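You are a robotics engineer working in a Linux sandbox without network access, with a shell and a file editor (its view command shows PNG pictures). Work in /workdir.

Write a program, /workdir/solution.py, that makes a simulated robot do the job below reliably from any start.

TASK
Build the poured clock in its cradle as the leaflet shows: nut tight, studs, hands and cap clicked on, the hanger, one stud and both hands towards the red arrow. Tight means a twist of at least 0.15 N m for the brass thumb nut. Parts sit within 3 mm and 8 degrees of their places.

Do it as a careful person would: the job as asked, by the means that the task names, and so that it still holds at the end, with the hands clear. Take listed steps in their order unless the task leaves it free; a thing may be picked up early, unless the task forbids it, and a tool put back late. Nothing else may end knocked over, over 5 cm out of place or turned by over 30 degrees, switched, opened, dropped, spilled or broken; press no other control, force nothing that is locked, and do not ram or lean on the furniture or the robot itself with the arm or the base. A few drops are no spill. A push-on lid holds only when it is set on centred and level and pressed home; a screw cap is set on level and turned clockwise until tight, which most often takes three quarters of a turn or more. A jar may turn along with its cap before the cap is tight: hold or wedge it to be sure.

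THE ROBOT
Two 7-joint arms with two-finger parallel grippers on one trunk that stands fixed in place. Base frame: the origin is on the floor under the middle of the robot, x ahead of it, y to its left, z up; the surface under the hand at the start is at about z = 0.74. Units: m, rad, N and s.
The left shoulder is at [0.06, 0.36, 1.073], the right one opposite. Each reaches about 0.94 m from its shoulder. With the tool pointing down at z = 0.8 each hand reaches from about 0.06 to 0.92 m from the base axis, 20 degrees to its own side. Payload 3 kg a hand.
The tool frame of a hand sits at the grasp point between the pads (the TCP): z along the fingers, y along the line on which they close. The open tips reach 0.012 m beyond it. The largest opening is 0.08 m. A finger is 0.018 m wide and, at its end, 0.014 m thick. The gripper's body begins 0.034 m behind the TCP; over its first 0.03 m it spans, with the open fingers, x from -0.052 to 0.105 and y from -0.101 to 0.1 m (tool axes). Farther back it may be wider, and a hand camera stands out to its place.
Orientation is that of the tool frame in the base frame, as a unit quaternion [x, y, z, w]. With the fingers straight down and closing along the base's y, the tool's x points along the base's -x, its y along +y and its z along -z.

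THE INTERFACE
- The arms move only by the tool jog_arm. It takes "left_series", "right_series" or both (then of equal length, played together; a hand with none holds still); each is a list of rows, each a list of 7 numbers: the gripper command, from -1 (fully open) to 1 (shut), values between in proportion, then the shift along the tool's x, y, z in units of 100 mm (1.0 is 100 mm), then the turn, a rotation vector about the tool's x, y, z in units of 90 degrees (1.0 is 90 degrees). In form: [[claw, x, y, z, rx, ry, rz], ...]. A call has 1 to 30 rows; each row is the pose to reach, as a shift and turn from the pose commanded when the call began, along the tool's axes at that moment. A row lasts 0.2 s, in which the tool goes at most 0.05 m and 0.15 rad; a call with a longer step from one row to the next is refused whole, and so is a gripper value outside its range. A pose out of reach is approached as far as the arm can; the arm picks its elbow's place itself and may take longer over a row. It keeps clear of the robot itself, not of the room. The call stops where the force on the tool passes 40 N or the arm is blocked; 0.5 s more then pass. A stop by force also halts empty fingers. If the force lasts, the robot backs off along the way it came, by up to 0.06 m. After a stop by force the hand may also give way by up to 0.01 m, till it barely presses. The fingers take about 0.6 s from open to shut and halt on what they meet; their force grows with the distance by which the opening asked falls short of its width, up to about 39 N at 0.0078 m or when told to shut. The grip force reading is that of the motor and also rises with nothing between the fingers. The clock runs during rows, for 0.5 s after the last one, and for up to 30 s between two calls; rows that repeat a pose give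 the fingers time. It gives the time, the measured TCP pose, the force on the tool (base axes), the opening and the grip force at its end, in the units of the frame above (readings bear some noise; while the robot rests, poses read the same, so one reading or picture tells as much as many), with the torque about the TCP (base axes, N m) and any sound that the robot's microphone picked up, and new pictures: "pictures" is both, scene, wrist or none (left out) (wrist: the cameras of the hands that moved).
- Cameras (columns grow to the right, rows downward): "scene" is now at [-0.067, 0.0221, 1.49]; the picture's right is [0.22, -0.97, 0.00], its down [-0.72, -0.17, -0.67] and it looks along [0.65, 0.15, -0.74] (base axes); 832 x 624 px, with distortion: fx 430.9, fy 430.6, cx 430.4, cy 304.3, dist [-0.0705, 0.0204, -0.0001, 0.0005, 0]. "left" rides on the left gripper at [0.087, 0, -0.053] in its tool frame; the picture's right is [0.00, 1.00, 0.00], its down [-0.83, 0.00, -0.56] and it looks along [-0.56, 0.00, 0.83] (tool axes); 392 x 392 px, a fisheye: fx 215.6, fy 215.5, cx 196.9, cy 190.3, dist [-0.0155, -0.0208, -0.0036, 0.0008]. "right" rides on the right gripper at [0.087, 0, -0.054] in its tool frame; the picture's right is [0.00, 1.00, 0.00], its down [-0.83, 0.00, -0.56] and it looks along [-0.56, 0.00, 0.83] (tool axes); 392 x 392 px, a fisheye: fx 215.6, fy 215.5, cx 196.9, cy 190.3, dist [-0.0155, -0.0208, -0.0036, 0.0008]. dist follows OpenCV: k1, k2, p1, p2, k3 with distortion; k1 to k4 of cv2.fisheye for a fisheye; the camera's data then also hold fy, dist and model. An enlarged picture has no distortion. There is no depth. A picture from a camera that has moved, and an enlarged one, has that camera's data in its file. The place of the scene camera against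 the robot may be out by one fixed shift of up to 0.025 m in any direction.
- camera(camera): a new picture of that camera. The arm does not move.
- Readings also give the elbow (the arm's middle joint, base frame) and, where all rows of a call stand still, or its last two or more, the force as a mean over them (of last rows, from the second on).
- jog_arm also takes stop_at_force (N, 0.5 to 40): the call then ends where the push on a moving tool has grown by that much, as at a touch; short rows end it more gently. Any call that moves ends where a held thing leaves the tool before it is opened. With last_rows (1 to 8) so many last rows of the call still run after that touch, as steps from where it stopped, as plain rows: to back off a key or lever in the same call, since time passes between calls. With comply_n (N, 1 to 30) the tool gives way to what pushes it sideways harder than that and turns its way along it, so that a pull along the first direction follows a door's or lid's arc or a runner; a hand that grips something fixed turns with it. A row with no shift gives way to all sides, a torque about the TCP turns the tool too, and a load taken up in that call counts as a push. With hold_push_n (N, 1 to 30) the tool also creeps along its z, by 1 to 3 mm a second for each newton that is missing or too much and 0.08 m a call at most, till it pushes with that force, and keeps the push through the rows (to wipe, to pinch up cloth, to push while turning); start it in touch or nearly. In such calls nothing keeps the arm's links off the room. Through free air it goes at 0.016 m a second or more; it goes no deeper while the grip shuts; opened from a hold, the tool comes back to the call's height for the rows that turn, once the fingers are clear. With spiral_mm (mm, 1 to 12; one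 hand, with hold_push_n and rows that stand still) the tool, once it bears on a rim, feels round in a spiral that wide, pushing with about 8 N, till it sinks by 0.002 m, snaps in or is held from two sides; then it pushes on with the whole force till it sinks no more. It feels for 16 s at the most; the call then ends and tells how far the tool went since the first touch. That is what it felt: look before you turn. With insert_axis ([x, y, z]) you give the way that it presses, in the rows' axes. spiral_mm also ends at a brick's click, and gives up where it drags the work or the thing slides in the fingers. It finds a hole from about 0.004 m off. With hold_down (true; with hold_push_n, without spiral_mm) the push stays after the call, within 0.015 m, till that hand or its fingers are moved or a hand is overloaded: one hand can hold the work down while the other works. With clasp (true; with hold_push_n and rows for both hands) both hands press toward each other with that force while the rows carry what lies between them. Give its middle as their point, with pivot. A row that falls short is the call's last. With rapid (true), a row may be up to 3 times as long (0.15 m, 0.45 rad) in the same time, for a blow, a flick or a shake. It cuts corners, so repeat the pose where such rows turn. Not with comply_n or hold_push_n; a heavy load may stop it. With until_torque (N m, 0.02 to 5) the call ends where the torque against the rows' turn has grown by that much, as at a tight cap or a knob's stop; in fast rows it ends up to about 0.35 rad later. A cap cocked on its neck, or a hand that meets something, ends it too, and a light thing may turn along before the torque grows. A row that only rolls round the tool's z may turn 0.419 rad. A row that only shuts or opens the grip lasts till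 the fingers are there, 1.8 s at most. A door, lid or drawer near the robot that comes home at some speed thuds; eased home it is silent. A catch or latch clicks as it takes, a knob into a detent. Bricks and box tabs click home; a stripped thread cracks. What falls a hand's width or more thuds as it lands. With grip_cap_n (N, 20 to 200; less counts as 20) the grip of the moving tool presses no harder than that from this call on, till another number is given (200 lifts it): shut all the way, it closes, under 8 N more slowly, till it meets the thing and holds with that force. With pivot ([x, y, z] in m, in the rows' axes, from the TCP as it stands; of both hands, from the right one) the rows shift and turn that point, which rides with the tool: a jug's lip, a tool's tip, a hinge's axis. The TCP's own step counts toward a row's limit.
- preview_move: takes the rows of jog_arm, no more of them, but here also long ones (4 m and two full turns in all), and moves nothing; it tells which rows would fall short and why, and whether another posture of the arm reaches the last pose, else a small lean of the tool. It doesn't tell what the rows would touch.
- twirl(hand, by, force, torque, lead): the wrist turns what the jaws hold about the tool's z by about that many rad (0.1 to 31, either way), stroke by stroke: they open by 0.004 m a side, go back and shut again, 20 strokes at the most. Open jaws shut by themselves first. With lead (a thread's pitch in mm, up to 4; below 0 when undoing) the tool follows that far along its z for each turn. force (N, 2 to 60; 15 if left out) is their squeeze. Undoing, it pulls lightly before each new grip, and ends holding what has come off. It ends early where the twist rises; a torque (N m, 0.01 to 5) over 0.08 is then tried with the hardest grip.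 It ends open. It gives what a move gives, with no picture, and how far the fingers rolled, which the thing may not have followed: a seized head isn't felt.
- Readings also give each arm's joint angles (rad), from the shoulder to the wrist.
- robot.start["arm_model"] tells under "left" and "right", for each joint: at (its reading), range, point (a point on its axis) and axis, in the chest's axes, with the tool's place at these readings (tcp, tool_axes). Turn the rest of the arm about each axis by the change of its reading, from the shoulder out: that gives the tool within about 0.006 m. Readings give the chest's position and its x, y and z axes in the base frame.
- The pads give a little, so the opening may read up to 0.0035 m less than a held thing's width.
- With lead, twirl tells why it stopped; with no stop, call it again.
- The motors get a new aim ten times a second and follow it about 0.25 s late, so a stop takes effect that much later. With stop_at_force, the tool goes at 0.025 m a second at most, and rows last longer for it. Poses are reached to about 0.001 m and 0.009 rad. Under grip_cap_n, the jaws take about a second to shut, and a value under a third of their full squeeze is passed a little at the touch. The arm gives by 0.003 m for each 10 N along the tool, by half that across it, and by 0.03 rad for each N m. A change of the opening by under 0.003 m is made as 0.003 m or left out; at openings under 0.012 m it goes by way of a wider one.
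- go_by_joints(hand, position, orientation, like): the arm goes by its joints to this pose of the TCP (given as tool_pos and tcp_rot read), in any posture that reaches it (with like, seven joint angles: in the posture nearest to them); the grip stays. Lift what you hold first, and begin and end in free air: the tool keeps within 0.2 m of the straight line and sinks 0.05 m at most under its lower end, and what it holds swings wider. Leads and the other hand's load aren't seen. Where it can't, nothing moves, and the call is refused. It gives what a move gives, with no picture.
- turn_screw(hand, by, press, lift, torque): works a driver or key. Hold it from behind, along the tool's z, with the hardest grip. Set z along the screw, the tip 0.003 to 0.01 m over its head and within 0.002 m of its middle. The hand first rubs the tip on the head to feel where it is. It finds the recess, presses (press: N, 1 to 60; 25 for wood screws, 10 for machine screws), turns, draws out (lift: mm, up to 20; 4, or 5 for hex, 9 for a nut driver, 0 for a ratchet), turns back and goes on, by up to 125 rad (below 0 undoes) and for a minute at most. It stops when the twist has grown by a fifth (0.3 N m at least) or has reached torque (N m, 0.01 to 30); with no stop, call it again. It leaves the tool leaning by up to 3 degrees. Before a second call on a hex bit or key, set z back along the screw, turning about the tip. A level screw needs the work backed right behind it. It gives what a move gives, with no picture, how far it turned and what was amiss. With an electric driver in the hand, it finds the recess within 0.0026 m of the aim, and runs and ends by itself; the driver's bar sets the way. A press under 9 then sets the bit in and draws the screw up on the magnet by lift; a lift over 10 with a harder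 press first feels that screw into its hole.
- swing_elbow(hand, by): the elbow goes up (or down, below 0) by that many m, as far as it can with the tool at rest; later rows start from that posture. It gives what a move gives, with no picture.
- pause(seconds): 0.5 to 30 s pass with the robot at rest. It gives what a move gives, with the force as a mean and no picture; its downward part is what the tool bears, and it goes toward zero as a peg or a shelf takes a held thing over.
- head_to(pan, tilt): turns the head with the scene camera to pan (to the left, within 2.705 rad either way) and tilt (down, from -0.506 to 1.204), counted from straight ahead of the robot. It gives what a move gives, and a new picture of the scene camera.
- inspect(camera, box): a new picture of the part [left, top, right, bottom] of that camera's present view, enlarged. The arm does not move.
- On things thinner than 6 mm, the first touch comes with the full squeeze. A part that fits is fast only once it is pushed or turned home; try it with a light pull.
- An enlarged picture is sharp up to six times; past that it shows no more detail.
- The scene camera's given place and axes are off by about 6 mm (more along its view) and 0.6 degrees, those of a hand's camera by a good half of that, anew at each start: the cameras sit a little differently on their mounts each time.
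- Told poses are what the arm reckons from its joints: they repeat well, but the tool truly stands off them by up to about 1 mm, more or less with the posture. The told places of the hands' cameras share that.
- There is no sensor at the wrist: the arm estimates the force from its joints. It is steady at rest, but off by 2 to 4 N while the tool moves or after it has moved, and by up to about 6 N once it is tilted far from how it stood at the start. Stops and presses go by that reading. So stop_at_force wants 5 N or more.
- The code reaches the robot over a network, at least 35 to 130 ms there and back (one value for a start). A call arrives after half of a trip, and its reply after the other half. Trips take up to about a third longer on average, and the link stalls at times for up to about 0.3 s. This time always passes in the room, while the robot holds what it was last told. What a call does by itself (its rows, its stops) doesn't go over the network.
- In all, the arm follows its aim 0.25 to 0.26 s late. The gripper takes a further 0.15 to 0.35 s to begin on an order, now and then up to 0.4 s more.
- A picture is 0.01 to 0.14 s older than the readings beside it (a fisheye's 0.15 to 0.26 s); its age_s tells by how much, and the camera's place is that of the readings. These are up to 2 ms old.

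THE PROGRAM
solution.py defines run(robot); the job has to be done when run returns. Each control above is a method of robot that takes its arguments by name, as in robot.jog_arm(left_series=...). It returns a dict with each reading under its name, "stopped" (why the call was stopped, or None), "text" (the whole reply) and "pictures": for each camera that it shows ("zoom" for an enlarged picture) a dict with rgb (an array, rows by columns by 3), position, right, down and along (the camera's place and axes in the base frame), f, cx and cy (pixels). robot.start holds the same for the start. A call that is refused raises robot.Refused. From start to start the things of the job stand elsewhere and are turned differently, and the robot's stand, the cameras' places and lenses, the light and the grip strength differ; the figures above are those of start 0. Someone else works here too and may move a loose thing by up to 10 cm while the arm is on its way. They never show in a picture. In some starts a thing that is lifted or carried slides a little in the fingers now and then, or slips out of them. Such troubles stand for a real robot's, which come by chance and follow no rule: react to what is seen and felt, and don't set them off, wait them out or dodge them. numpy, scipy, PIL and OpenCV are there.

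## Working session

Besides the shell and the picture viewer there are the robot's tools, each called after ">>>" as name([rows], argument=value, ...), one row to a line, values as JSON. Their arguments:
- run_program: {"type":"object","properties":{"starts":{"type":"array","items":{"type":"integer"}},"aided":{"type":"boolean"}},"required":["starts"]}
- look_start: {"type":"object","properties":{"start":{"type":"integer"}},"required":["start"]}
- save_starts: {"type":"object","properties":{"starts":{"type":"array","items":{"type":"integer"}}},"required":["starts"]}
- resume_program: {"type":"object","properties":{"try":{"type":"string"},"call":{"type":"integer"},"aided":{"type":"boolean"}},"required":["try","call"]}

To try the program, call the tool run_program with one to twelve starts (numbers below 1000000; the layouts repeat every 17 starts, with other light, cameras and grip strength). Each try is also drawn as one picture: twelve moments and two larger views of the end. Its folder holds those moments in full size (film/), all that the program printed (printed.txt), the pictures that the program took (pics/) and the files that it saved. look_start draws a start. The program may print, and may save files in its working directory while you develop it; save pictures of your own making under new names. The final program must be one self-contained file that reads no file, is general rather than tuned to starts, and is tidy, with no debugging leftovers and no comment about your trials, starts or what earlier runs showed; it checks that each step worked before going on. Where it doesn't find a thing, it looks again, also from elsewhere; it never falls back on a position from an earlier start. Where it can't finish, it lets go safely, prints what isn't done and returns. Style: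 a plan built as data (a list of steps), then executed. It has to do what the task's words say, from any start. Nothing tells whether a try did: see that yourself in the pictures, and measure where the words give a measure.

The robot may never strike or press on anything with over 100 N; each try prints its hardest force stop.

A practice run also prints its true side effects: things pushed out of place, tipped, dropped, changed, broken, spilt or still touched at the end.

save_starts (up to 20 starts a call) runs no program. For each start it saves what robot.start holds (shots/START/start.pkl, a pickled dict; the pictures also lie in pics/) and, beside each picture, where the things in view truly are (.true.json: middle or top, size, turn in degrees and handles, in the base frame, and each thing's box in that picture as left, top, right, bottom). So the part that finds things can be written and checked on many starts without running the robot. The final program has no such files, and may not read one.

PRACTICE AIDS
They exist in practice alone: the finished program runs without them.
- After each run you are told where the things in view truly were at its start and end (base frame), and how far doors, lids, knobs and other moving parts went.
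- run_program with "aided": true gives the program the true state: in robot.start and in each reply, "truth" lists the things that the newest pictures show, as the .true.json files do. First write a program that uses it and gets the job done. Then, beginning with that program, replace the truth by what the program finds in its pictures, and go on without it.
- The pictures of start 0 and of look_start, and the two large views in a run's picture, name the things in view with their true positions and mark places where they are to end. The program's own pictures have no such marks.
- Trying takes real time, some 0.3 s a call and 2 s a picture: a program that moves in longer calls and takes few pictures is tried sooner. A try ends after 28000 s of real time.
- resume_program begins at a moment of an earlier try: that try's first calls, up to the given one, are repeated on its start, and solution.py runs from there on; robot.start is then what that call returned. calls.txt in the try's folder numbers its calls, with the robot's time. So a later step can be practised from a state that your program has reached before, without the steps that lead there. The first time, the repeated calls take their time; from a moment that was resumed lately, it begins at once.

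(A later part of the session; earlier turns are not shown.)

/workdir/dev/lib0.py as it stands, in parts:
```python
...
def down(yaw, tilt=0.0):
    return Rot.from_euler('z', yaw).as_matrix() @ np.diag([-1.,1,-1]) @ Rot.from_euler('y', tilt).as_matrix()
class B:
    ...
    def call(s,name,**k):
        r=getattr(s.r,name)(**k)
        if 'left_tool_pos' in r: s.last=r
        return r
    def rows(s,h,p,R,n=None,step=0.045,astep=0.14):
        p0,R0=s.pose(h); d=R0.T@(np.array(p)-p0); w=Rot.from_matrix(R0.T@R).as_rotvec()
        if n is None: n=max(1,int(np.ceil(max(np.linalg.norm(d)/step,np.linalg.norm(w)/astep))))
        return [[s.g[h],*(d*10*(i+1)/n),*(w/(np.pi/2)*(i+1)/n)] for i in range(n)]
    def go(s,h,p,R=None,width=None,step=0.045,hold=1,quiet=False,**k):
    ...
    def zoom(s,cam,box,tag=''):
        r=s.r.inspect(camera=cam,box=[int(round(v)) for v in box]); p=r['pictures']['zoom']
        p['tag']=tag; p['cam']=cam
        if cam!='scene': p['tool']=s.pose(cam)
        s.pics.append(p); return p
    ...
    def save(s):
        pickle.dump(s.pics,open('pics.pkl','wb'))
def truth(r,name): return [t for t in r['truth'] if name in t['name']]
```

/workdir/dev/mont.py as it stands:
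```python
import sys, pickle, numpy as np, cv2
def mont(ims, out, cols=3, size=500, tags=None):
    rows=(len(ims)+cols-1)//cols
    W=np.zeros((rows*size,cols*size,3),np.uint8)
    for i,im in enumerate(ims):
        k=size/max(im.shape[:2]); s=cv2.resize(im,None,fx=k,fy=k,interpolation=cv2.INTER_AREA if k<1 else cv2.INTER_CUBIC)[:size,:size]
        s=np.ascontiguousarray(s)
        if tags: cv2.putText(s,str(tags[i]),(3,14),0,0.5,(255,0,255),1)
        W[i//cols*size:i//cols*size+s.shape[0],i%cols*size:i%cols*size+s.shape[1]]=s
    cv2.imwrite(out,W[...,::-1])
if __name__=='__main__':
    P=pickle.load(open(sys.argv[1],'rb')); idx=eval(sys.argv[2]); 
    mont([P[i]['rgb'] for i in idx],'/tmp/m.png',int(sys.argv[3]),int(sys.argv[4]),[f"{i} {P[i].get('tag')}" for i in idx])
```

View /tmp/m.png

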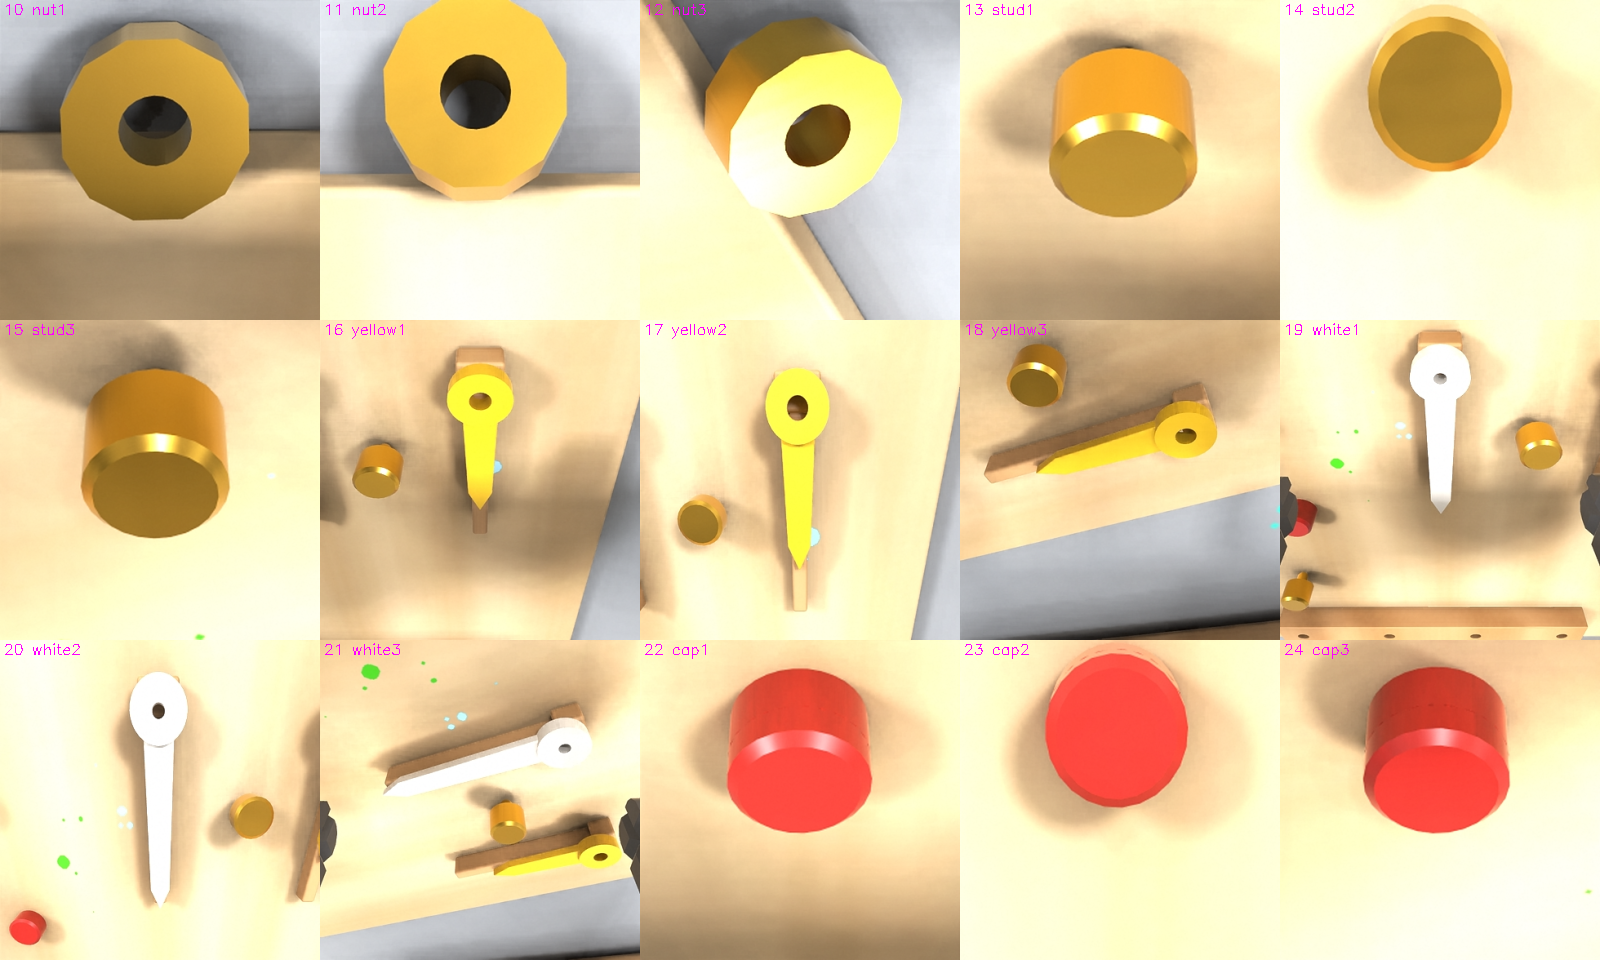

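View /tmp/m2.png

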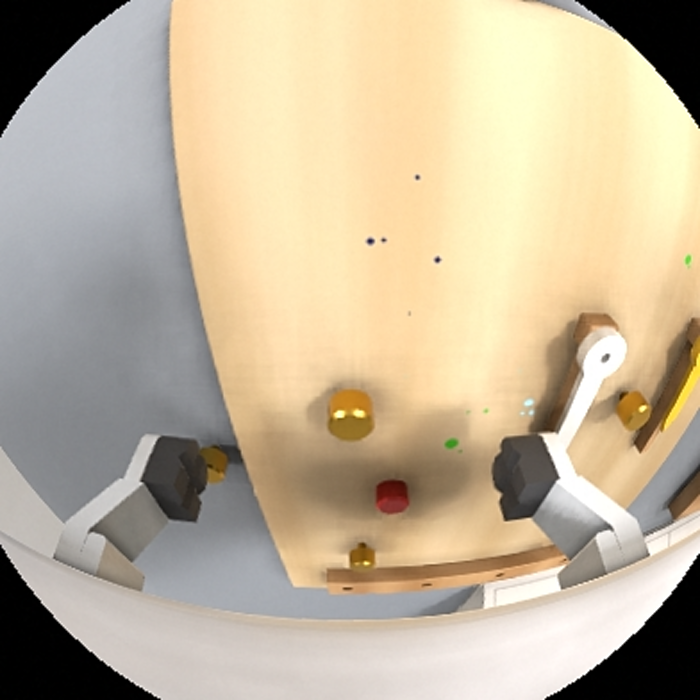

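```bash
cd /workdir/dev; cat >> lib0.py <<'EOF'
import builtins
_log=open('log.txt','w')
def print(*a,**k):
    builtins.print(*a,file=_log,flush=True)
EOF
cat > e2.py <<'EOF'
def run(robot):
    b=B(robot); s=robot.start
    T=truth(s,'movement')[0]; mv=np.array(T['centre']); cr=np.array(truth(s,'cradle')[0]['centre']); fc=np.array(truth(s,'poured')[0]['centre'])
    rng=np.random.default_rng(0)
    for k in range(4):
        p=np.array([0.6,0.3,0.85])+rng.normal(size=3)*0.02
        for i in range(4): b.go('left',p,down(0.3))
        for i in range(3): p=p+[0,0,-0.005]; b.go('left',p,down(0.3))
    for w in (0.08,0.05,0.03,0.013,0.0):
        b.go('left',[0.4,0.3,0.85],down(0),width=w,hold=4)
        b.zoom('left',[196-130,200,196+130,330] if w>0.03 else [196-50,220,196+50,320],f'w{w}')
    b.go('right',[0.45,0.0,0.82],down(0))
    for yaw in (0,np.pi/2,-np.pi/2):
        b.go('right',[0.45,0.0,0.82],down(yaw))
        b.zoom('scene',[340,200,620,410],f'r{yaw}')
    b.go('right',[0.4,-0.1,0.9],down(np.pi/2))
    b.go('left',[0.4,0.2,0.9],down(-np.pi/2+np.pi/2))
    r=b.call('camera',camera='left'); print(r.keys(), r['text'])
    r=b.call('preview_move',left_series=b.rows('left',[0.9,0.3,0.8],down(0),n=3)); print(r)
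    r=b.call('preview_move',left_series=b.rows('left',[0.8,0.3,0.8],down(3.0),n=3)); print(r)
    b.save()
EOF
cat lib0.py e2.py > ../solution.py
```

```text
(no output)
```

>>> run_program(starts=[0], aided=true)

```text
start 0: the program ran to its end; ended at 58 s after 50 calls; force stops 0; side effects: none; picture: runs/004_start0/film.png
truly, at the start (base frame, m): clock cradle middle [0.697, 0.156, 0.763], turned 82.0 degrees; black clock movement middle [0.519, 0.473, 0.773], turned 141.0 degrees; poured clock face middle [0.715, 0.483, 0.782], turned -91.0 degrees; brass thumb nut middle [0.518, -0.181, 0.749], turned -162.0 degrees; brass hour stud middle [0.682, -0.274, 0.747], turned 53.0 degrees; brass hour stud middle [0.643, -0.219, 0.756], turned 173.0 degrees; brass hour stud middle [0.749, -0.214, 0.756], turned 124.0 degrees; brass hour stud middle [0.65, -0.114, 0.756], turned -118.0 degrees; short yellow hand middle [0.64, -0.085, 0.759], turned -90.0 degrees; long white hand middle [0.649, -0.145, 0.759], turned -90.0 degrees; red centre cap middle [0.696, -0.203, 0.753], turned -131.0 degrees; clock face board middle [0.665, 0.485, 0.759], turned -91.0 degrees; clock hand board middle [0.678, -0.15, 0.749], turned -90.0 degrees
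truly, at the end (base frame, m): clock cradle middle [0.697, 0.156, 0.763], turned 82.0 degrees; black clock movement middle [0.519, 0.473, 0.773], turned 141.0 degrees; poured clock face middle [0.715, 0.483, 0.782], turned -91.0 degrees; brass thumb nut middle [0.518, -0.181, 0.749], turned -162.0 degrees; brass hour stud middle [0.682, -0.274, 0.747], turned 53.0 degrees; brass hour stud middle [0.643, -0.219, 0.756], turned 173.0 degrees; brass hour stud middle [0.749, -0.214, 0.756], turned 124.0 degrees; brass hour stud middle [0.65, -0.114, 0.756], turned -118.0 degrees; short yellow hand middle [0.64, -0.085, 0.759], turned -90.0 degrees; long white hand middle [0.649, -0.145, 0.759], turned -90.0 degrees; red centre cap middle [0.696, -0.203, 0.753], turned -131.0 degrees; clock hand board middle [0.678, -0.15, 0.749], turned -90.0 degrees; clock face board middle [0.665, 0.485, 0.759], turned -91.0 degrees
```

```bash
cd /workdir/dev; d=$(ls -d ../runs/* | tail -1); cut -c1-700 $d/log.txt | sed -e 's/ w 0.0801.*//' -e 's/go left //'; python3 mont.py $d/pics.pkl "range(8)" 4 400
```

```text
[0.6025 0.2974 0.8628] err mm [ 0.3854 -0.5579 -0.4085] rot [ 0.24 -0.08 -0.17] F [1.2, -0.1, 1.6]
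[0.6025 0.2974 0.8628] err mm [ 0.1854  0.4421 -0.1085] rot [-0.32 -0.16  0.3 ] F [2.2, 0.5, 1.0]
[0.6025 0.2974 0.8628] err mm [-0.8146 -0.5579  0.7915] rot [ 0.06  0.36 -0.17] F [2.3, -0.6, 1.5]
[0.6025 0.2974 0.8628] err mm [-0.2146  0.4421  0.0915] rot [ 0.15 -0.21 -0.28] F [0.0, 0.8, 1.2]
[0.6025 0.2974 0.8578] err mm [ 0.3854 -0.3579 -0.5085] rot [ 0.15 -0.21  0.3 ] F [-0.4, 1.0, 0.5]
[0.6025 0.2974 0.8528] err mm [-0.0146  0.1421 -0.0085] rot [-0.39  0.29  0.3 ] F [0.8, 1.1, -0.1]
[0.6025 0.2974 0.8478] err mm [0.1854 0.0421 0.1915] rot [ 0.15 -0.21 -0.28] F [0.6, 0.5, 0.0]
[0.6021 0.2893 0.8572] err mm [-0.498   0.2134  0.1681] rot [ 0.04  0.47 -0.17] F [0.3, -1.1, 1.6]
[0.6021 0.2893 0.8572] err mm [ 0.802  -0.6866  0.2681] rot [ 0.15 -0.21  0.3 ] F [1.3, 0.9, 1.1]
[0.6021 0.2893 0.8572] err mm [-0.698   0.6134 -0.6319] rot [-0.31 -0.28 -0.17] F [2.4, 0.2, 2.2]
[0.6021 0.2893 0.8572] err mm [ 0.302  -0.3866  0.0681] rot [-0.05  0.34 -0.17] F [-0.2, 0.5, 1.2]
[0.6021 0.2893 0.8522] err mm [0.202  0.3134 0.0681] rot [ 0.15 -0.21  0.3 ] F [0.7, 0.7, 2.2]
[0.6021 0.2893 0.8472] err mm [ 0.402   0.5134 -0.2319] rot [ 0.15 -0.21 -0.17] F [1.2, 0.0, 1.6]
[0.6021 0.2893 0.8422] err mm [-0.198   0.0134  0.3681] rot [-0.05  0.34 -0.17] F [1.6, -0.7, 2.1]
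[0.6261 0.3189 0.8359] err mm [-0.78    0.2584 -0.8253] rot [ 0.02 -0.11  0.3 ] F [0.8, 2.0, 2.5]
[0.6261 0.3189 0.8359] err mm [ 0.52   -0.3416  0.7747] rot [ 0.02 -0.11 -0.28] F [2.5, 1.0, 0.5]
[0.6261 0.3189 0.8359] err mm [-0.48   -0.4416 -0.2253] rot [-0.16  0.32  0.3 ] F [1.1, 0.4, 0.3]
[0.6261 0.3189 0.8359] err mm [ 0.52   -0.3416 -0.1253] rot [ 0.02 -0.11 -0.28] F [1.2, 1.6, 0.2]
[0.6261 0.3189 0.8309] err mm [-0.88    0.6584 -0.3253] rot [ 0.02 -0.11  0.19] F [0.0, -1.8, 0.7]
[0.6261 0.3189 0.8259] err mm [ 0.52   -0.1416  0.6747] rot [ 0.03 -0.23  0.19] F [-1.2, -0.9, 2.4]
[0.6261 0.3189 0.8209] err mm [ 0.02   -0.4416 -0.5253] rot [-0.05  0.34 -0.28] F [0.1, -0.1, 0.4]
[0.5747 0.2875 0.8508] err mm [-0.3916 -0.0345  0.0735] rot [ 0.02 -0.11 -0.17] F [1.1, -1.2, 0.4]
[0.5747 0.2875 0.8508] err mm [-0.1916  0.0655  0.0735] rot [ 0.02 -0.11  0.3 ] F [1.5, -0.7, 0.7]
[0.5747 0.2875 0.8508] err mm [ 0.8084  0.4655 -0.0265] rot [ 0.02 -0.11 -0.17] F [0.2, 0.4, 1.0]
[0.5747 0.2875 0.8508] err mm [-0.1916  0.0655 -0.1265] rot [-0.05  0.34  0.19] F [-0.1, -1.5, 1.4]
[0.5747 0.2875 0.8458] err mm [-0.0916  0.0655  0.0735] rot [-0.03  0.23  0.19] F [1.2, -1.3, 1.6]
[0.5747 0.2875 0.8408] err mm [-0.0916 -0.0345  0.1735] rot [ 0.16 -0.32 -0.39] F [0.9, 0.3, -0.9]
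[0.5747 0.2875 0.8358] err mm [-0.0916 -0.0345 -0.4265] rot [-0.05  0.34  0.19] F [1.3, -0.7, 1.0]
[0.4  0.3  0.85] err mm [ 0.   0.2 -1.4] rot [ 0.   -0.34  0.  ] F [2.6, -1.4, 1.4]
[0.4  0.3  0.85] err mm [0.  0.3 0.2] rot [-0.11  0.11  0.  ] F [2.0, -0.9, 0.5] w 0.0499 0.1 None None
[0.4  0.3  0.85] err mm [ 0.2 -0.6  0.3] rot [-0.11  0.    0.  ] F [2.2, -0.2, 0.9] w 0.0299 0.1 None None
[0.4  0.3  0.85] err mm [-0.2  0.4  0.2] rot [-0.11  0.    0.  ] F [2.4, -1.3, 0.7] w 0.013 0.2 None None
[0.4  0.3  0.85] err mm [-0.2  0.4  0.2] rot [-0.11  0.    0.  ] F [2.4, -1.4, 1.0] w 0.0 30.7 None None
go right [0.45 0.   0.82] err mm [-0.6  0.2 -0.5] rot [-0.11  0.    0.  ] F [-0.8, -0.7, -1.2]
go right [0.45 0.   0.82] err mm [0.4 0.2 0.6] rot [0. 0. 0.] F [-0.2, 0.2, -1.6]
go right [0.45 0.   0.82] err mm [0.1 0.1 0.2] rot [0.08 0.24 0.  ] F [-0.4, -0.5, -0.5]
go right [0.45 0.   0.82] err mm [0.3 0.2 0. ] rot [ 0.08  0.08 -0.  ] F [-1.5, -0.7, -1.9]
go right [ 0.4 -0.1  0.9] err mm [-1.  -0.7 -0.2] rot [-0.   -0.49  0.08] F [0.5, -0.1, -1.4]
[0.4 0.2 0.9] err mm [-0.4 -0.3 -0.1] rot [0.34 0.11 0.  ] F [1.4, -0.1, 1.7] w 0.0 30.9 None None
dict_keys(['stopped', 'text', 'taken', 'truth', 'pictures']) taken
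{'stopped': None, 'text': 'left hand would fall short: row 3 (row 3: the arm is stretched; short by 0.039 m and 0.0 rad; no clear posture reaches the last pose from here)', 'left hand would fall short': 'row 3 (row 3: the arm is stretched; short by 0.039 m and 0.0 rad; no clear posture reaches the last pose from here)', 'truth': [{'name': 'clock cradle', 'centre': [0.697, 0.156, 0.763], 'size': [0.2, 0.23, 0.046], 'yaw': 82.0, 'tilt': 0, 'foot_top_z': [0.74, 0.786]}, {'name': 'black clock movement', 'centre': [0.519, 0.473, 0.773], 'size': [0.056, 0.074, 0.048], 'yaw': 141.0, 'tilt': 0, 'foot_top_z': [0.749, 0.796]}, {'name': 'poured clock face', 'centre': [0.715, 0.483, 0.782], 'size': [0.1
{'stopped': None, 'text': 'left hand would fall short: row 3 (row 3: joint 7 at its end (1 is at the shoulder); short by 0.06 m and 0.419 rad; another posture of the arm reaches the last pose)', 'left hand would fall short': 'row 3 (row 3: joint 7 at its end (1 is at the shoulder); short by 0.06 m and 0.419 rad; another posture of the arm reaches the last pose)', 'truth': [{'name': 'clock cradle', 'centre': [0.697, 0.156, 0.763], 'size': [0.2, 0.23, 0.046], 'yaw': 82.0, 'tilt': 0, 'foot_top_z': [0.74, 0.786]}, {'name': 'black clock movement', 'centre': [0.519, 0.473, 0.773], 'size': [0.056, 0.074, 0.048], 'yaw': 141.0, 'tilt': 0, 'foot_top_z': [0.749, 0.796]}, {'name': 'poured clock face', '
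```

View /tmp/m.png

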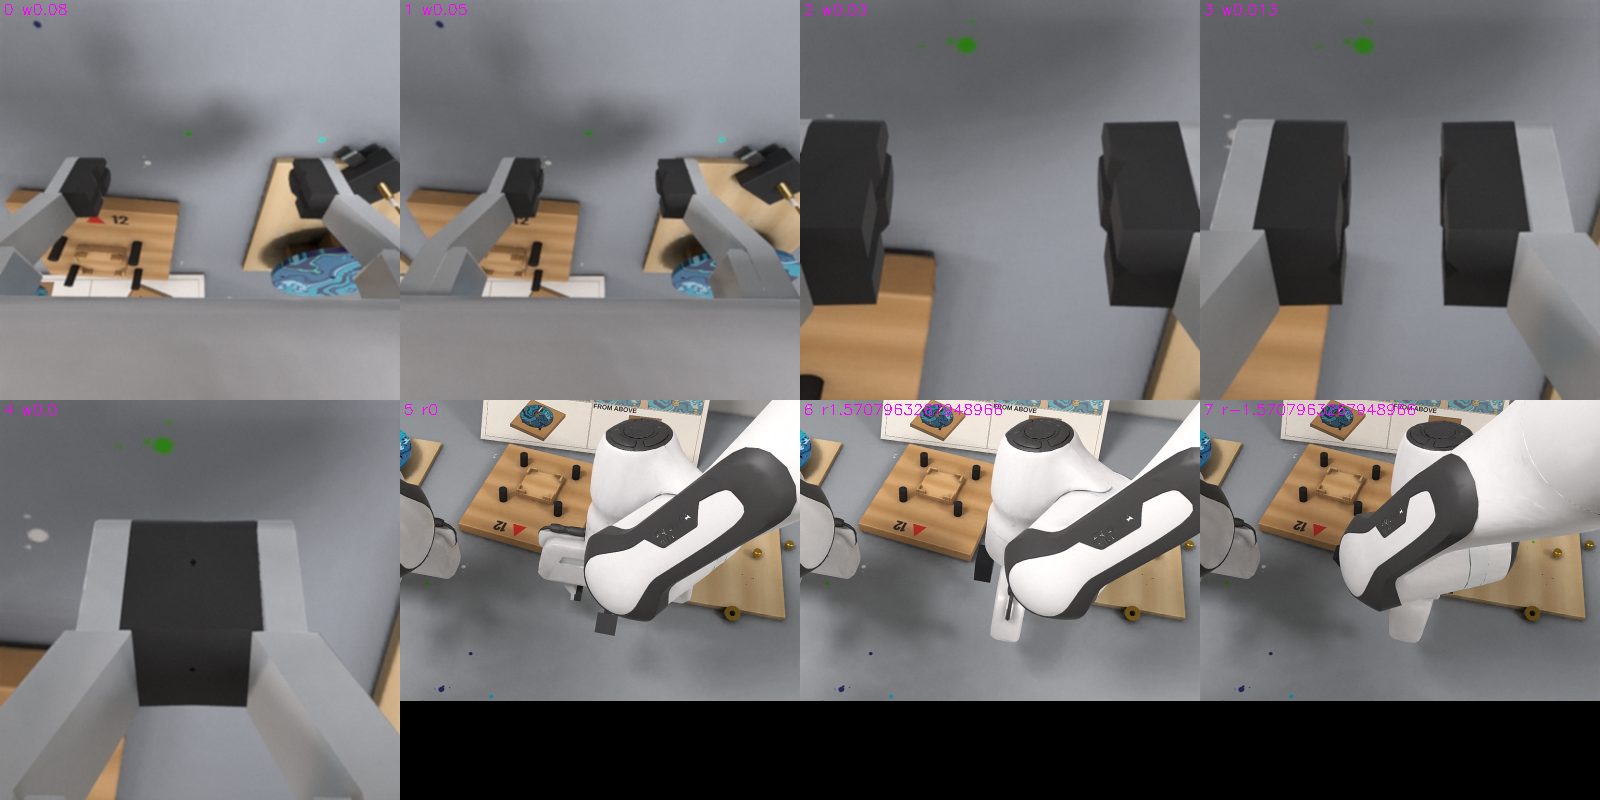

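```bash
cd /workdir/dev; cat > e3.py <<'EOF'
def run(robot):
    s=robot.start; h='right'
    am=s['arm_model'][h]; Rc=np.array(am['tool_axes']).T; Rc=Rot.from_matrix(Rc).as_matrix()
    st={'p':np.array(s[h+'_tool_pos']),'R':Rc}
    L=[]
    def go(p,R=None,n=None,hold=0,tag='',**k):
        R=st['R'] if R is None else R
        d=st['R'].T@(p-st['p']); w=Rot.from_matrix(st['R'].T@R).as_rotvec()
        n=n or max(1,int(np.ceil(max(np.linalg.norm(d)/0.04,np.linalg.norm(w)/0.14))))
        rows=[[-1,*(d*10*(i+1)/n),*(w/(np.pi/2)*(i+1)/n)] for i in range(n)]; rows+=[rows[-1]]*hold
        r=robot.jog_arm(**{h+'_series':rows},**k); st['p']=np.array(p); st['R']=R
        e=(np.array(r[h+'_tool_pos'])-p)*1000
        q=np.array(r[h+'_joint angles']); dq=q-st.get('q',q); st['q']=q
        print(tag,'e',e.round(1),'rot',np.degrees(Rot.from_matrix(Rot.from_quat(r[h+'_tcp_rot']).as_matrix()@R.T).as_rotvec()).round(2),'dq',(dq*1000).round().astype(int),'F',r[h+'_ft_force'],r['time'])
    p=np.array([0.68,0.0,0.86]); R=down(0.3)
    go(p,R,tag='arrive')
    for i in range(2): go(p,tag='same')
    r=robot.pause(seconds=2); print('pause',(np.array(r[h+'_tool_pos'])-p)*1000)
    for k in range(2):
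        for i in range(3): p=p+[0,0,-0.004]; go(p,tag='down')
        for i in range(3): p=p+[0,0,0.004]; go(p,tag='up')
    for i in range(3): p=p+[0,0,-0.0005]; go(p,tag='down.5')
    for i in range(4): p=p+[0.0002,0,0]; go(p,tag='x.2')
    for i in range(4): p=p+[-0.0002,0,0]; go(p,tag='-x.2')
    for i in range(4): p=p+[0,0.0002,0]; go(p,tag='y.2')
    for i in range(4): p=p+[0,-0.0002,0]; go(p,tag='-y.2')
    for n in (1,4,12):
        go(p+[0,0,0.02],tag='up20'); go(p,n=n,tag=f'down20 n{n}')
    for hold in (0,3,8):
        go(p+[0,0,0.02],tag='up20'); go(p,n=2,hold=hold,tag=f'down20 hold{hold}')
    go(p+[0,0,0.02],tag='up20'); go(p,n=2,stop_at_force=8,tag=f'down20 saf')
    go(p+[0,0,0.02],tag='up20'); go(p,n=2,stop_at_force=8,tag=f'down20 saf')
EOF
cat lib0.py e3.py > ../solution.py
```

```text
(no output)
```

>>> run_program(starts=[12])

```text
start 12: the program ran to its end; ended at 51 s after 51 calls; force stops 0; side effects: none; picture: runs/005_start12/film.png
truly, at the start (base frame, m): clock cradle middle [0.728, 0.0, 0.763], turned -90.0 degrees; black clock movement middle [0.472, 0.232, 0.768], turned 122.0 degrees; poured clock face middle [0.727, 0.294, 0.782], turned -102.0 degrees; brass thumb nut middle [0.548, -0.191, 0.744], turned -34.0 degrees; short yellow hand middle [0.69, -0.235, 0.759], turned -90.0 degrees; long white hand middle [0.699, -0.295, 0.759], turned -90.0 degrees; clock hand board middle [0.728, -0.3, 0.749], turned -90.0 degrees; clock face board middle [0.679, 0.304, 0.759], turned -102.0 degrees
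truly, at the end (base frame, m): clock cradle middle [0.728, 0.0, 0.763], turned -90.0 degrees; black clock movement middle [0.472, 0.232, 0.768], turned 122.0 degrees; poured clock face middle [0.727, 0.294, 0.782], turned -102.0 degrees; brass thumb nut middle [0.548, -0.191, 0.744], turned -34.0 degrees; brass hour stud middle [0.786, -0.294, 0.756], turned -70.0 degrees; brass hour stud middle [0.799, -0.254, 0.756], turned 16.0 degrees; brass hour stud middle [0.886, -0.368, 0.747], turned 159.0 degrees; brass hour stud middle [0.791, -0.182, 0.747], turned -144.0 degrees; short yellow hand middle [0.69, -0.235, 0.759], turned -90.0 degrees; long white hand middle [0.699, -0.295, 0.759], turned -90.0 degrees; red centre cap middle [0.796, -0.214, 0.753], turned -63.0 degrees; clock leaflet middle [0.993, 0.0, 0.873], turned -90.0 degrees; clock face board middle [0.679, 0.304, 0.759], turned -102.0 degrees; clock hand board middle [0.728, -0.3, 0.749], turned -90.0 degrees
```

```bash
cd /workdir/dev; d=$(ls -d ../runs/* | tail -1); cut -c1-700 $d/log.txt | tr -s ' '
```

```text
arrive e [ 0. 0.2 -0.1] rot [ 0.02 -0.11 -0.05] dq [0 0 0 0 0 0 0] F [-2.4, -0.2, 1.6] 3.3
same e [-0.2 -0. 0. ] rot [ 0.02 -0.11 -0.05] dq [0 0 0 2 2 0 0] F [-2.4, -0.2, 1.7] 4.1
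same e [-0.2 -0. 0. ] rot [ 0.02 -0.11 -0.05] dq [0 0 0 0 0 0 0] F [-2.5, -0.2, 1.7] 4.9
pause [-0.2 -0.1 -0.1]
down e [-0.3 -0.3 -0.1] rot [ 0.02 -0.11 -0.05] dq [ 0 7 -2 -2 -2 -7 0] F [-2.6, -1.0, 2.1] 8.2
down e [-0.2 -0.3 0.3] rot [ 0.02 -0.11 -0.05] dq [ 2 5 0 0 -1 -5 2] F [-1.8, -1.7, 2.2] 9.0
down e [-0.2 -0.2 0. ] rot [ 0.03 -0.23 -0.05] dq [ 0 9 -2 -1 0 -5 0] F [-2.5, -1.3, 2.4] 9.8
up e [-0.2 -0.2 0. ] rot [ 0.02 -0.11 -0.05] dq [ 0 -7 0 1 1 5 0] F [-2.4, -1.8, 1.4] 10.6
up e [-0.3 -0.3 -0.2] rot [ 0.02 -0.11 -0.05] dq [ 0 -7 2 2 0 5 -2] F [-1.7, -1.4, 2.1] 11.3
up e [-0.2 -0.2 0.2] rot [ 0.02 -0.11 -0.05] dq [-2 -7 0 0 2 7 0] F [-0.8, -1.9, 1.5] 12.1
down e [-0.3 -0. 0.2] rot [ 0.02 -0.11 -0.05] dq [ 2 7 0 -2 -2 -5 0] F [-1.2, -1.4, 1.8] 12.9
down e [-0.1 -0.2 0.1] rot [ 0.02 -0.11 -0.05] dq [ 0 5 -2 0 0 -7 0] F [-2.5, -1.1, 2.0] 13.7
down e [ 0.1 -0.3 0.7] rot [ 0.03 -0.23 -0.05] dq [ 2 7 -2 -1 -1 -5 2] F [-2.8, -1.1, 2.6] 14.4
up e [ 0. -0.7 0. ] rot [ 0.02 -0.11 -0.05] dq [-2 -7 2 1 1 5 -2] F [-3.3, -0.4, 2.3] 15.2
up e [-0.3 -0.8 -0.1] rot [ 0.02 -0.11 -0.05] dq [ 0 -7 0 2 2 5 0] F [-2.9, -1.1, 2.2] 16.0
up e [0.1 0.3 0.3] rot [ 0.03 -0.23 -0.05] dq [ 0 -5 2 -2 0 7 0] F [-2.6, -1.2, 1.5] 16.8
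down.5 e [0. 0.2 0.4] rot [ 0.02 -0.11 -0.05] dq [0 2 0 0 0 0 0] F [-2.6, -1.1, 1.6] 17.6
down.5 e [-0.3 0.4 -0.3] rot [ 0.02 -0.11 -0.05] dq [ 0 1 0 0 0 -2 0] F [-2.8, -1.2, 2.0] 18.3
down.5 e [-0.3 0.5 0.4] rot [ 0.02 -0.11 -0.05] dq [ 0 -1 0 0 0 0 0] F [-2.7, -1.2, 2.0] 19.1
x.2 e [-0.5 0.4 0.4] rot [ 0.02 -0.11 -0.05] dq [0 1 0 0 0 0 0] F [-2.8, -1.1, 1.9] 19.9
x.2 e [-0.7 0.4 0.4] rot [ 0.02 -0.11 -0.05] dq [0 0 0 0 0 0 0] F [-2.8, -1.1, 1.9] 20.6
x.2 e [-0.9 0.4 0.4] rot [ 0.02 -0.11 -0.05] dq [0 0 0 0 0 0 0] F [-2.8, -1.1, 2.0] 21.4
x.2 e [ 0.1 -1. 0.3] rot [ 0.02 -0.11 -0.05] dq [-2 0 0 -1 0 2 -1] F [-2.5, -1.3, 2.2] 22.2
-x.2 e [ 0.2 -1. 0.4] rot [ 0.02 -0.11 -0.05] dq [0 0 0 0 0 0 0] F [-2.6, -1.3, 2.3] 23.0
-x.2 e [ 0.4 -1. 0.4] rot [ 0.02 -0.11 -0.05] dq [0 0 0 0 0 0 0] F [-2.5, -1.3, 2.2] 23.8
-x.2 e [-0.5 0.2 0.3] rot [ 0.02 -0.11 -0.05] dq [ 2 -1 0 1 0 -2 1] F [-1.5, -0.8, 2.3] 24.5
-x.2 e [-0.3 0.1 0.2] rot [ 0.02 -0.11 -0.05] dq [0 1 0 0 0 0 0] F [-1.5, -0.8, 2.3] 25.3
y.2 e [-0.3 -0.1 0.2] rot [ 0.02 -0.11 -0.05] dq [0 0 0 0 0 0 0] F [-1.5, -0.8, 2.3] 26.1
y.2 e [-0.3 -0.3 0.2] rot [ 0.02 -0.11 -0.05] dq [0 0 0 0 0 0 0] F [-1.6, -0.8, 2.3] 26.9
y.2 e [-0.3 -0.5 0.2] rot [ 0.02 -0.11 -0.05] dq [0 0 0 0 0 0 0] F [-1.6, -0.8, 2.3] 27.6
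y.2 e [-0.3 -0.7 0.2] rot [ 0.02 -0.11 -0.05] dq [0 0 0 0 0 0 0] F [-1.5, -0.7, 2.2] 28.4
-y.2 e [-0.3 -0.5 0.2] rot [ 0.02 -0.11 -0.05] dq [0 0 0 0 0 0 0] F [-1.5, -0.8, 2.2] 29.2
-y.2 e [-0.3 -0.3 0.2] rot [ 0.02 -0.11 -0.05] dq [0 0 0 0 0 0 0] F [-1.5, -0.8, 2.2] 30.0
-y.2 e [-0.3 -0.1 0.2] rot [ 0.02 -0.11 -0.05] dq [0 0 0 0 0 0 0] F [-1.5, -0.8, 2.3] 30.7
-y.2 e [-0.3 0.1 0.2] rot [ 0.02 -0.11 -0.05] dq [0 0 0 0 0 0 0] F [-1.5, -0.8, 2.3] 31.5
up20 e [ 0.2 -0.2 -1. ] rot [ 0.02 -0.11 -0.05] dq [-58 -21 75 -3 -56 39 30] F [-1.3, -1.8, 1.1] 32.3
down20 n1 e [-0.5 0.2 0.1] rot [ 0.03 -0.23 -0.05] dq [ 6 28 -9 3 -5 -33 4] F [-2.2, -1.2, 1.4] 33.1
up20 e [-0.6 -0.1 -0.9] rot [ 0.02 -0.11 -0.05] dq [ -4 -31 7 2 9 31 -6] F [-0.9, -0.5, 1.3] 33.9
down20 n4 e [-0.4 0.4 -0.3] rot [ 0.02 -0.11 -0.05] dq [ 5 33 -8 -3 -7 -30 4] F [-0.8, 1.4, 1.3] 35.2
up20 e [-0.9 -0.1 -1. ] rot [ 0.02 -0.11 -0.05] dq [ -3 -33 5 3 8 28 -4] F [-0.2, 1.7, 0.7] 36.0
down20 n12 e [-0.5 0.2 -0.2] rot [ 0.02 -0.11 -0.05] dq [ 5 31 -7 -2 -7 -29 4] F [-0.2, 1.6, 2.1] 39.0
up20 e [-0.5 -0.1 -0.8] rot [ 0.02 -0.11 -0.05] dq [ -3 -29 5 0 9 31 -5] F [-1.3, 2.6, 2.0] 39.8
down20 hold0 e [-0.5 -0.1 0.5] rot [ 0.02 -0.11 -0.05] dq [ 5 29 -9 0 -5 -30 3] F [-1.1, 0.6, 2.5] 40.7
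up20 e [-0.1 -0.4 -0.9] rot [ 0.02 -0.11 -0.05] dq [ -5 -31 7 0 7 28 -5] F [0.2, 1.0, 1.5] 41.6
down20 hold3 e [-0.2 -0.4 -0.3] rot [ 0.02 -0.11 -0.05] dq [ 7 33 -8 -1 -5 -29 3] F [-2.0, 1.9, 2.2] 43.1
up20 e [-0.2 -0.4 0.1] rot [ 0.02 -0.11 -0.05] dq [ -6 -33 7 1 8 31 -5] F [-3.4, 0.9, -0.2] 43.9
down20 hold8 e [ 0. -0.3 -0.2] rot [ 0.02 -0.11 -0.05] dq [ 6 31 -9 -1 -7 -31 4] F [-2.4, 1.3, 1.0] 46.5
up20 e [ 0.3 -0.3 -0. ] rot [ 0.02 -0.11 -0.05] dq [ -4 -31 5 0 9 31 -4] F [-1.1, 1.5, 0.5] 47.3
down20 saf e [-0.7 0.1 0.2] rot [ 0.02 -0.11 -0.05] dq [ 7 30 -7 1 -7 -31 4] F [-1.6, 1.7, -0.1] 48.7
up20 e [-0.2 -0.3 -0.1] rot [ 0.02 -0.11 -0.05] dq [ -5 -32 5 0 9 29 -6] F [-2.3, 0.4, 2.2] 49.4
down20 saf e [-0.1 -0.1 -0.4] rot [ 0.02 -0.11 -0.05] dq [ 5 33 -7 -1 -7 -29 4] F [-1.4, -0.2, 2.8] 50.8
```

```bash
cd /workdir/dev
cat > core.py <<'EOF'
import numpy as np, pickle, cv2
from scipy.spatial.transform import Rotation
np.set_printoptions(precision=4, suppress=True, linewidth=200)
import builtins
_log=open('log.txt','w')
def print(*a,**k):
    builtins.print(*a,file=_log,flush=True)
UP=np.array([0,0,1.0])
rad=np.radians
def turn(v): return Rotation.from_rotvec(v).as_matrix()
def rotvec(R): return Rotation.from_matrix(R).as_rotvec()
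def attitude(yaw, pitch=0.0, roll=0.0):
    """pitch>0: fingers point along heading (camera side down). roll>0: fingers point to the left of heading"""
    return turn([0,0,yaw]) @ turn([0,-pitch,0]) @ turn([roll,0,0]) @ np.diag([-1.0,1,-1])
def truth(r,name): return [t for t in r['truth'] if name in t['name']]
class Arm:
    def __init__(s,bot,side):
        s.bot,s.side=bot,side
        s.p,s.R=s.measured(); s.n=1; s.width=0.08
        s.ang=s.angles(s.R,0.0)
    def angles(s,R,near):
        y,p,r=Rotation.from_matrix(R@np.diag([-1.0,1,-1])).as_euler('ZYX')
        return np.array([near+(y-near+np.pi)%(2*np.pi)-np.pi,-p,r])
    def read(s,k): return s.bot.last[f'{s.side}_{k}']
    def measured(s): return np.array(s.read('tool_pos')), Rotation.from_quat(s.read('tcp_rot')).as_matrix()
    def resync(s):
        s.p,s.R=s.measured(); s.n=0; s.ang=s.angles(s.R,s.ang[0])
    def row(s,p,R,w):
        return [float(np.clip(1-w/0.04,-1,1)),*(s.R.T@(p-s.p)*10),*(rotvec(s.R.T@R)/(np.pi/2))]
    def go(s,p=None,ang=None,width=None,step=0.045,astep=0.12,hold=0,n=None,free=True,tag='',**opt):
        p=s.p.copy() if p is None else np.array(p,float); a0=s.ang.copy(); p0=s.p.copy(); w0=s.width
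        ang=a0 if ang is None else np.array(list(ang)+[0]*(3-len(ang)),float)
        width=w0 if width is None else width
        n=n or max(1,int(np.ceil(max(np.linalg.norm(p-p0)/step,np.linalg.norm(ang-a0)/astep))))
        way=[(p0+(p-p0)*t,a0+(ang-a0)*t,width) for t in np.minimum(np.arange(1,n+hold+1)/n,1)]
        return s.follow(way,free,tag,**opt)
    def follow(s,way,free=True,tag='',**opt):
        while way:
            part=[]
            for w in way[:30]:
                if part and np.linalg.norm(w[1]-s.ang)>2.8: break
                part.append(w)
            way=way[len(part):]
            r=s.bot.call('jog_arm',**{s.side+'_series':[s.row(q,attitude(*a),w) for q,a,w in part]},**opt)
            s.p,s.ang,s.width=part[-1][0].copy(),part[-1][1].copy(),part[-1][2]; s.R=attitude(*s.ang)
            p1,R1=s.measured(); e=p1-s.p
            extra=[l for l in r['text'].split('\n') if not l.startswith(('time','left_','right_','chest','head','left joints','right joints'))]
            print(len(s.bot.calls),tag,s.side[0],p1,'e',(e*1000).round(1),'a',np.degrees(s.angles(R1,s.ang[0])).round(1),'F',s.read('ft_force'),'w',s.read('grip_width'),s.read('grip_force'),*extra)
            if r['stopped'] or 'hold_push_n' in opt or np.linalg.norm(e)>0.004 and free:
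                s.resync(); return r
            if free and not way:
                s.n=min(s.n+1,5); k=1/s.n
                s.p=s.p+k*e; s.R=turn(k*rotvec(R1@s.R.T))@s.R
        return r
class Bot:
    def __init__(s,robot):
        s.robot=robot; s.last=robot.start; s.calls=[]; s.pics=[]
        s.left,s.right=Arm(s,'left'),Arm(s,'right')
    def call(s,name,**k):
        r=getattr(s.robot,name)(**k); s.calls.append(name)
        if 'left_tool_pos' in r: s.last=r
        return r
    def zoom(s,cam,box,tag=''):
        r=s.call('inspect',camera=cam,box=[int(round(v)) for v in box]); p=r['pictures']['zoom']
        p['tag']=tag; p['cam']=cam; p['truth']=r.get('truth')
        if cam!='scene': p['tool']=getattr(s,cam).measured()
        s.pics.append(p); return p
    def look(s,h,P,radius,tag=''):
        if h=='scene':
            c=s.scene; q=np.array([c['right'],c['down'],c['along']])@(P-c['position']); r2=(q[0]**2+q[1]**2)/q[2]**2
            uv=np.array([c['cx'],c['cy']])+c['f']*q[:2]/q[2]*(1+c['dist'][0]*r2+c['dist'][1]*r2*r2); w=c['f']*radius/q[2]
            return s.zoom(h,[uv[0]-w,uv[1]-w*.75,uv[0]+w,uv[1]+w*.75],tag)
        p,R=getattr(s,h).measured(); q=R.T@(np.array(P)-p)-np.array([0.087,0,-0.053])
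        c=np.array([q[1],q@[-0.8262,0,-0.5633],q@[-0.5633,0,0.8262]])
        r=np.hypot(c[0],c[1]); t=np.arctan2(r,c[2])
        uv=np.array([196,192])+215.6*t*(1-0.0155*t*t-0.0208*t**4)*c[:2]/max(r,1e-9); w=215.6*radius/np.linalg.norm(c)
        return s.zoom(h,[max(0,uv[0]-w),max(0,uv[1]-w),min(392,uv[0]+w),min(392,uv[1]+w)],tag)
    def save(s): pickle.dump(s.pics,open('pics.pkl','wb'))
EOF
cat > e4.py <<'EOF'
def run(robot):
    b=Bot(robot); b.scene=robot.start['pictures']['scene']; L,R=b.left,b.right
    L.go([0.35,0.55,1.0],[0.5])
    for ang,w in (([0.6,0,0],0.0),([0.6,0,0],0.08),([0.6,rad(20),0],0.013),([0.6,rad(30),0],0.013),([0.6,rad(40),0],0.013),([0.6,rad(55),0],0.013),([0.6+np.pi,-rad(40),0],0.013),([0.6+np.pi,-rad(55),0],0.013),([0.6+np.pi,-rad(70),0],0.013),([0.6+np.pi,-rad(85),0],0.013),
                ([0.6+np.pi/2,0,-rad(30)],0.006),([0.6+np.pi/2,0,-rad(50)],0.006),([0.6+np.pi/2,0,-rad(70)],0.006),([0.6+np.pi/2,0,-rad(70)],0.08),([0.6+np.pi/2,0,-rad(50)],0.08),([0.6-np.pi/2,0,rad(50)],0.006),([0.6-np.pi/2,0,rad(70)],0.006)):
        P=np.array([0.5,0.0,0.87])
        R.go(P,ang,w,tag='over')
        r=R.go(P-[0,0,0.13],stop_at_force=6,step=0.01,tag='PROBE %s %s'%(np.degrees(ang).round(),w))
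        print('   q',R.read('joint angles'))
        if abs(ang[2])==rad(70) or ang[1] in(-rad(70),rad(40)): b.look('scene',R.p+[0,0,0.03],0.2,'p')
        R.go(P)
    b.save()
EOF
cat core.py e4.py > ../solution.py
```

```text
(no output)
```

>>> run_program(starts=[5])

```text
start 5: the program crashed; ended at 71 s after 33 calls; force stops 2, the hardest at 40 N; side effects: none; picture: runs/006_start5/film.png
truly, at the start (base frame, m): clock cradle middle [0.747, 0.002, 0.763], turned 0.0 degrees; black clock movement middle [0.568, 0.279, 0.772], turned -101.0 degrees; poured clock face middle [0.774, 0.276, 0.782], turned -89.0 degrees; brass thumb nut middle [0.564, -0.25, 0.749], turned 13.0 degrees; brass hour stud middle [0.8, -0.332, 0.756], turned -164.0 degrees; brass hour stud middle [0.782, -0.253, 0.756], turned 176.0 degrees; brass hour stud middle [0.666, -0.212, 0.756], turned -35.0 degrees; brass hour stud middle [0.791, -0.406, 0.756], turned -45.0 degrees; short yellow hand middle [0.686, -0.243, 0.759], turned -92.0 degrees; long white hand middle [0.693, -0.303, 0.759], turned -92.0 degrees; clock hand board middle [0.721, -0.309, 0.749], turned -92.0 degrees; clock face board middle [0.724, 0.274, 0.759], turned -89.0 degrees; clock leaflet middle [0.997, 0.01, 0.873], turned -90.0 degrees
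truly, at the end (base frame, m): clock cradle middle [0.747, 0.002, 0.763], turned 0.0 degrees; black clock movement middle [0.568, 0.279, 0.772], turned -101.0 degrees; poured clock face middle [0.774, 0.276, 0.782], turned -89.0 degrees; brass thumb nut middle [0.564, -0.25, 0.749], turned 13.0 degrees; brass hour stud middle [0.8, -0.332, 0.756], turned -164.0 degrees; brass hour stud middle [0.782, -0.253, 0.756], turned 176.0 degrees; brass hour stud middle [0.666, -0.212, 0.756], turned -35.0 degrees; brass hour stud middle [0.791, -0.406, 0.756], turned -45.0 degrees; short yellow hand middle [0.686, -0.243, 0.759], turned -92.0 degrees; long white hand middle [0.693, -0.303, 0.759], turned -92.0 degrees; red centre cap middle [0.826, -0.176, 0.744], turned -116.0 degrees; clock face board middle [0.724, 0.274, 0.759], turned -89.0 degrees; clock hand board middle [0.721, -0.309, 0.749], turned -92.0 degrees
Traceback (most recent call last):
  File "solution.py", line 86, in run
    r=R.go(P-[0,0,0.13],stop_at_force=6,step=0.01,tag='PROBE %s %s'%(np.degrees(ang).round(),w))
  File "solution.py", line 36, in go
    return s.follow(way,free,tag,**opt)
           ~~~~~~~~^^^^^^^^^^^^^^^^^^^^
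  File "solution.py", line 44, in follow
    r=s.bot.call('jog_arm',**{s.side+'_series':[s.row(q,attitude(*a),w) for q,a,w in part]},**opt)
  File "solution.py", line 60, in call
    r=getattr(s.robot,name)(**k); s.calls.append(name)
Refused: row 1 steps farther than a row can; nothing moved
```

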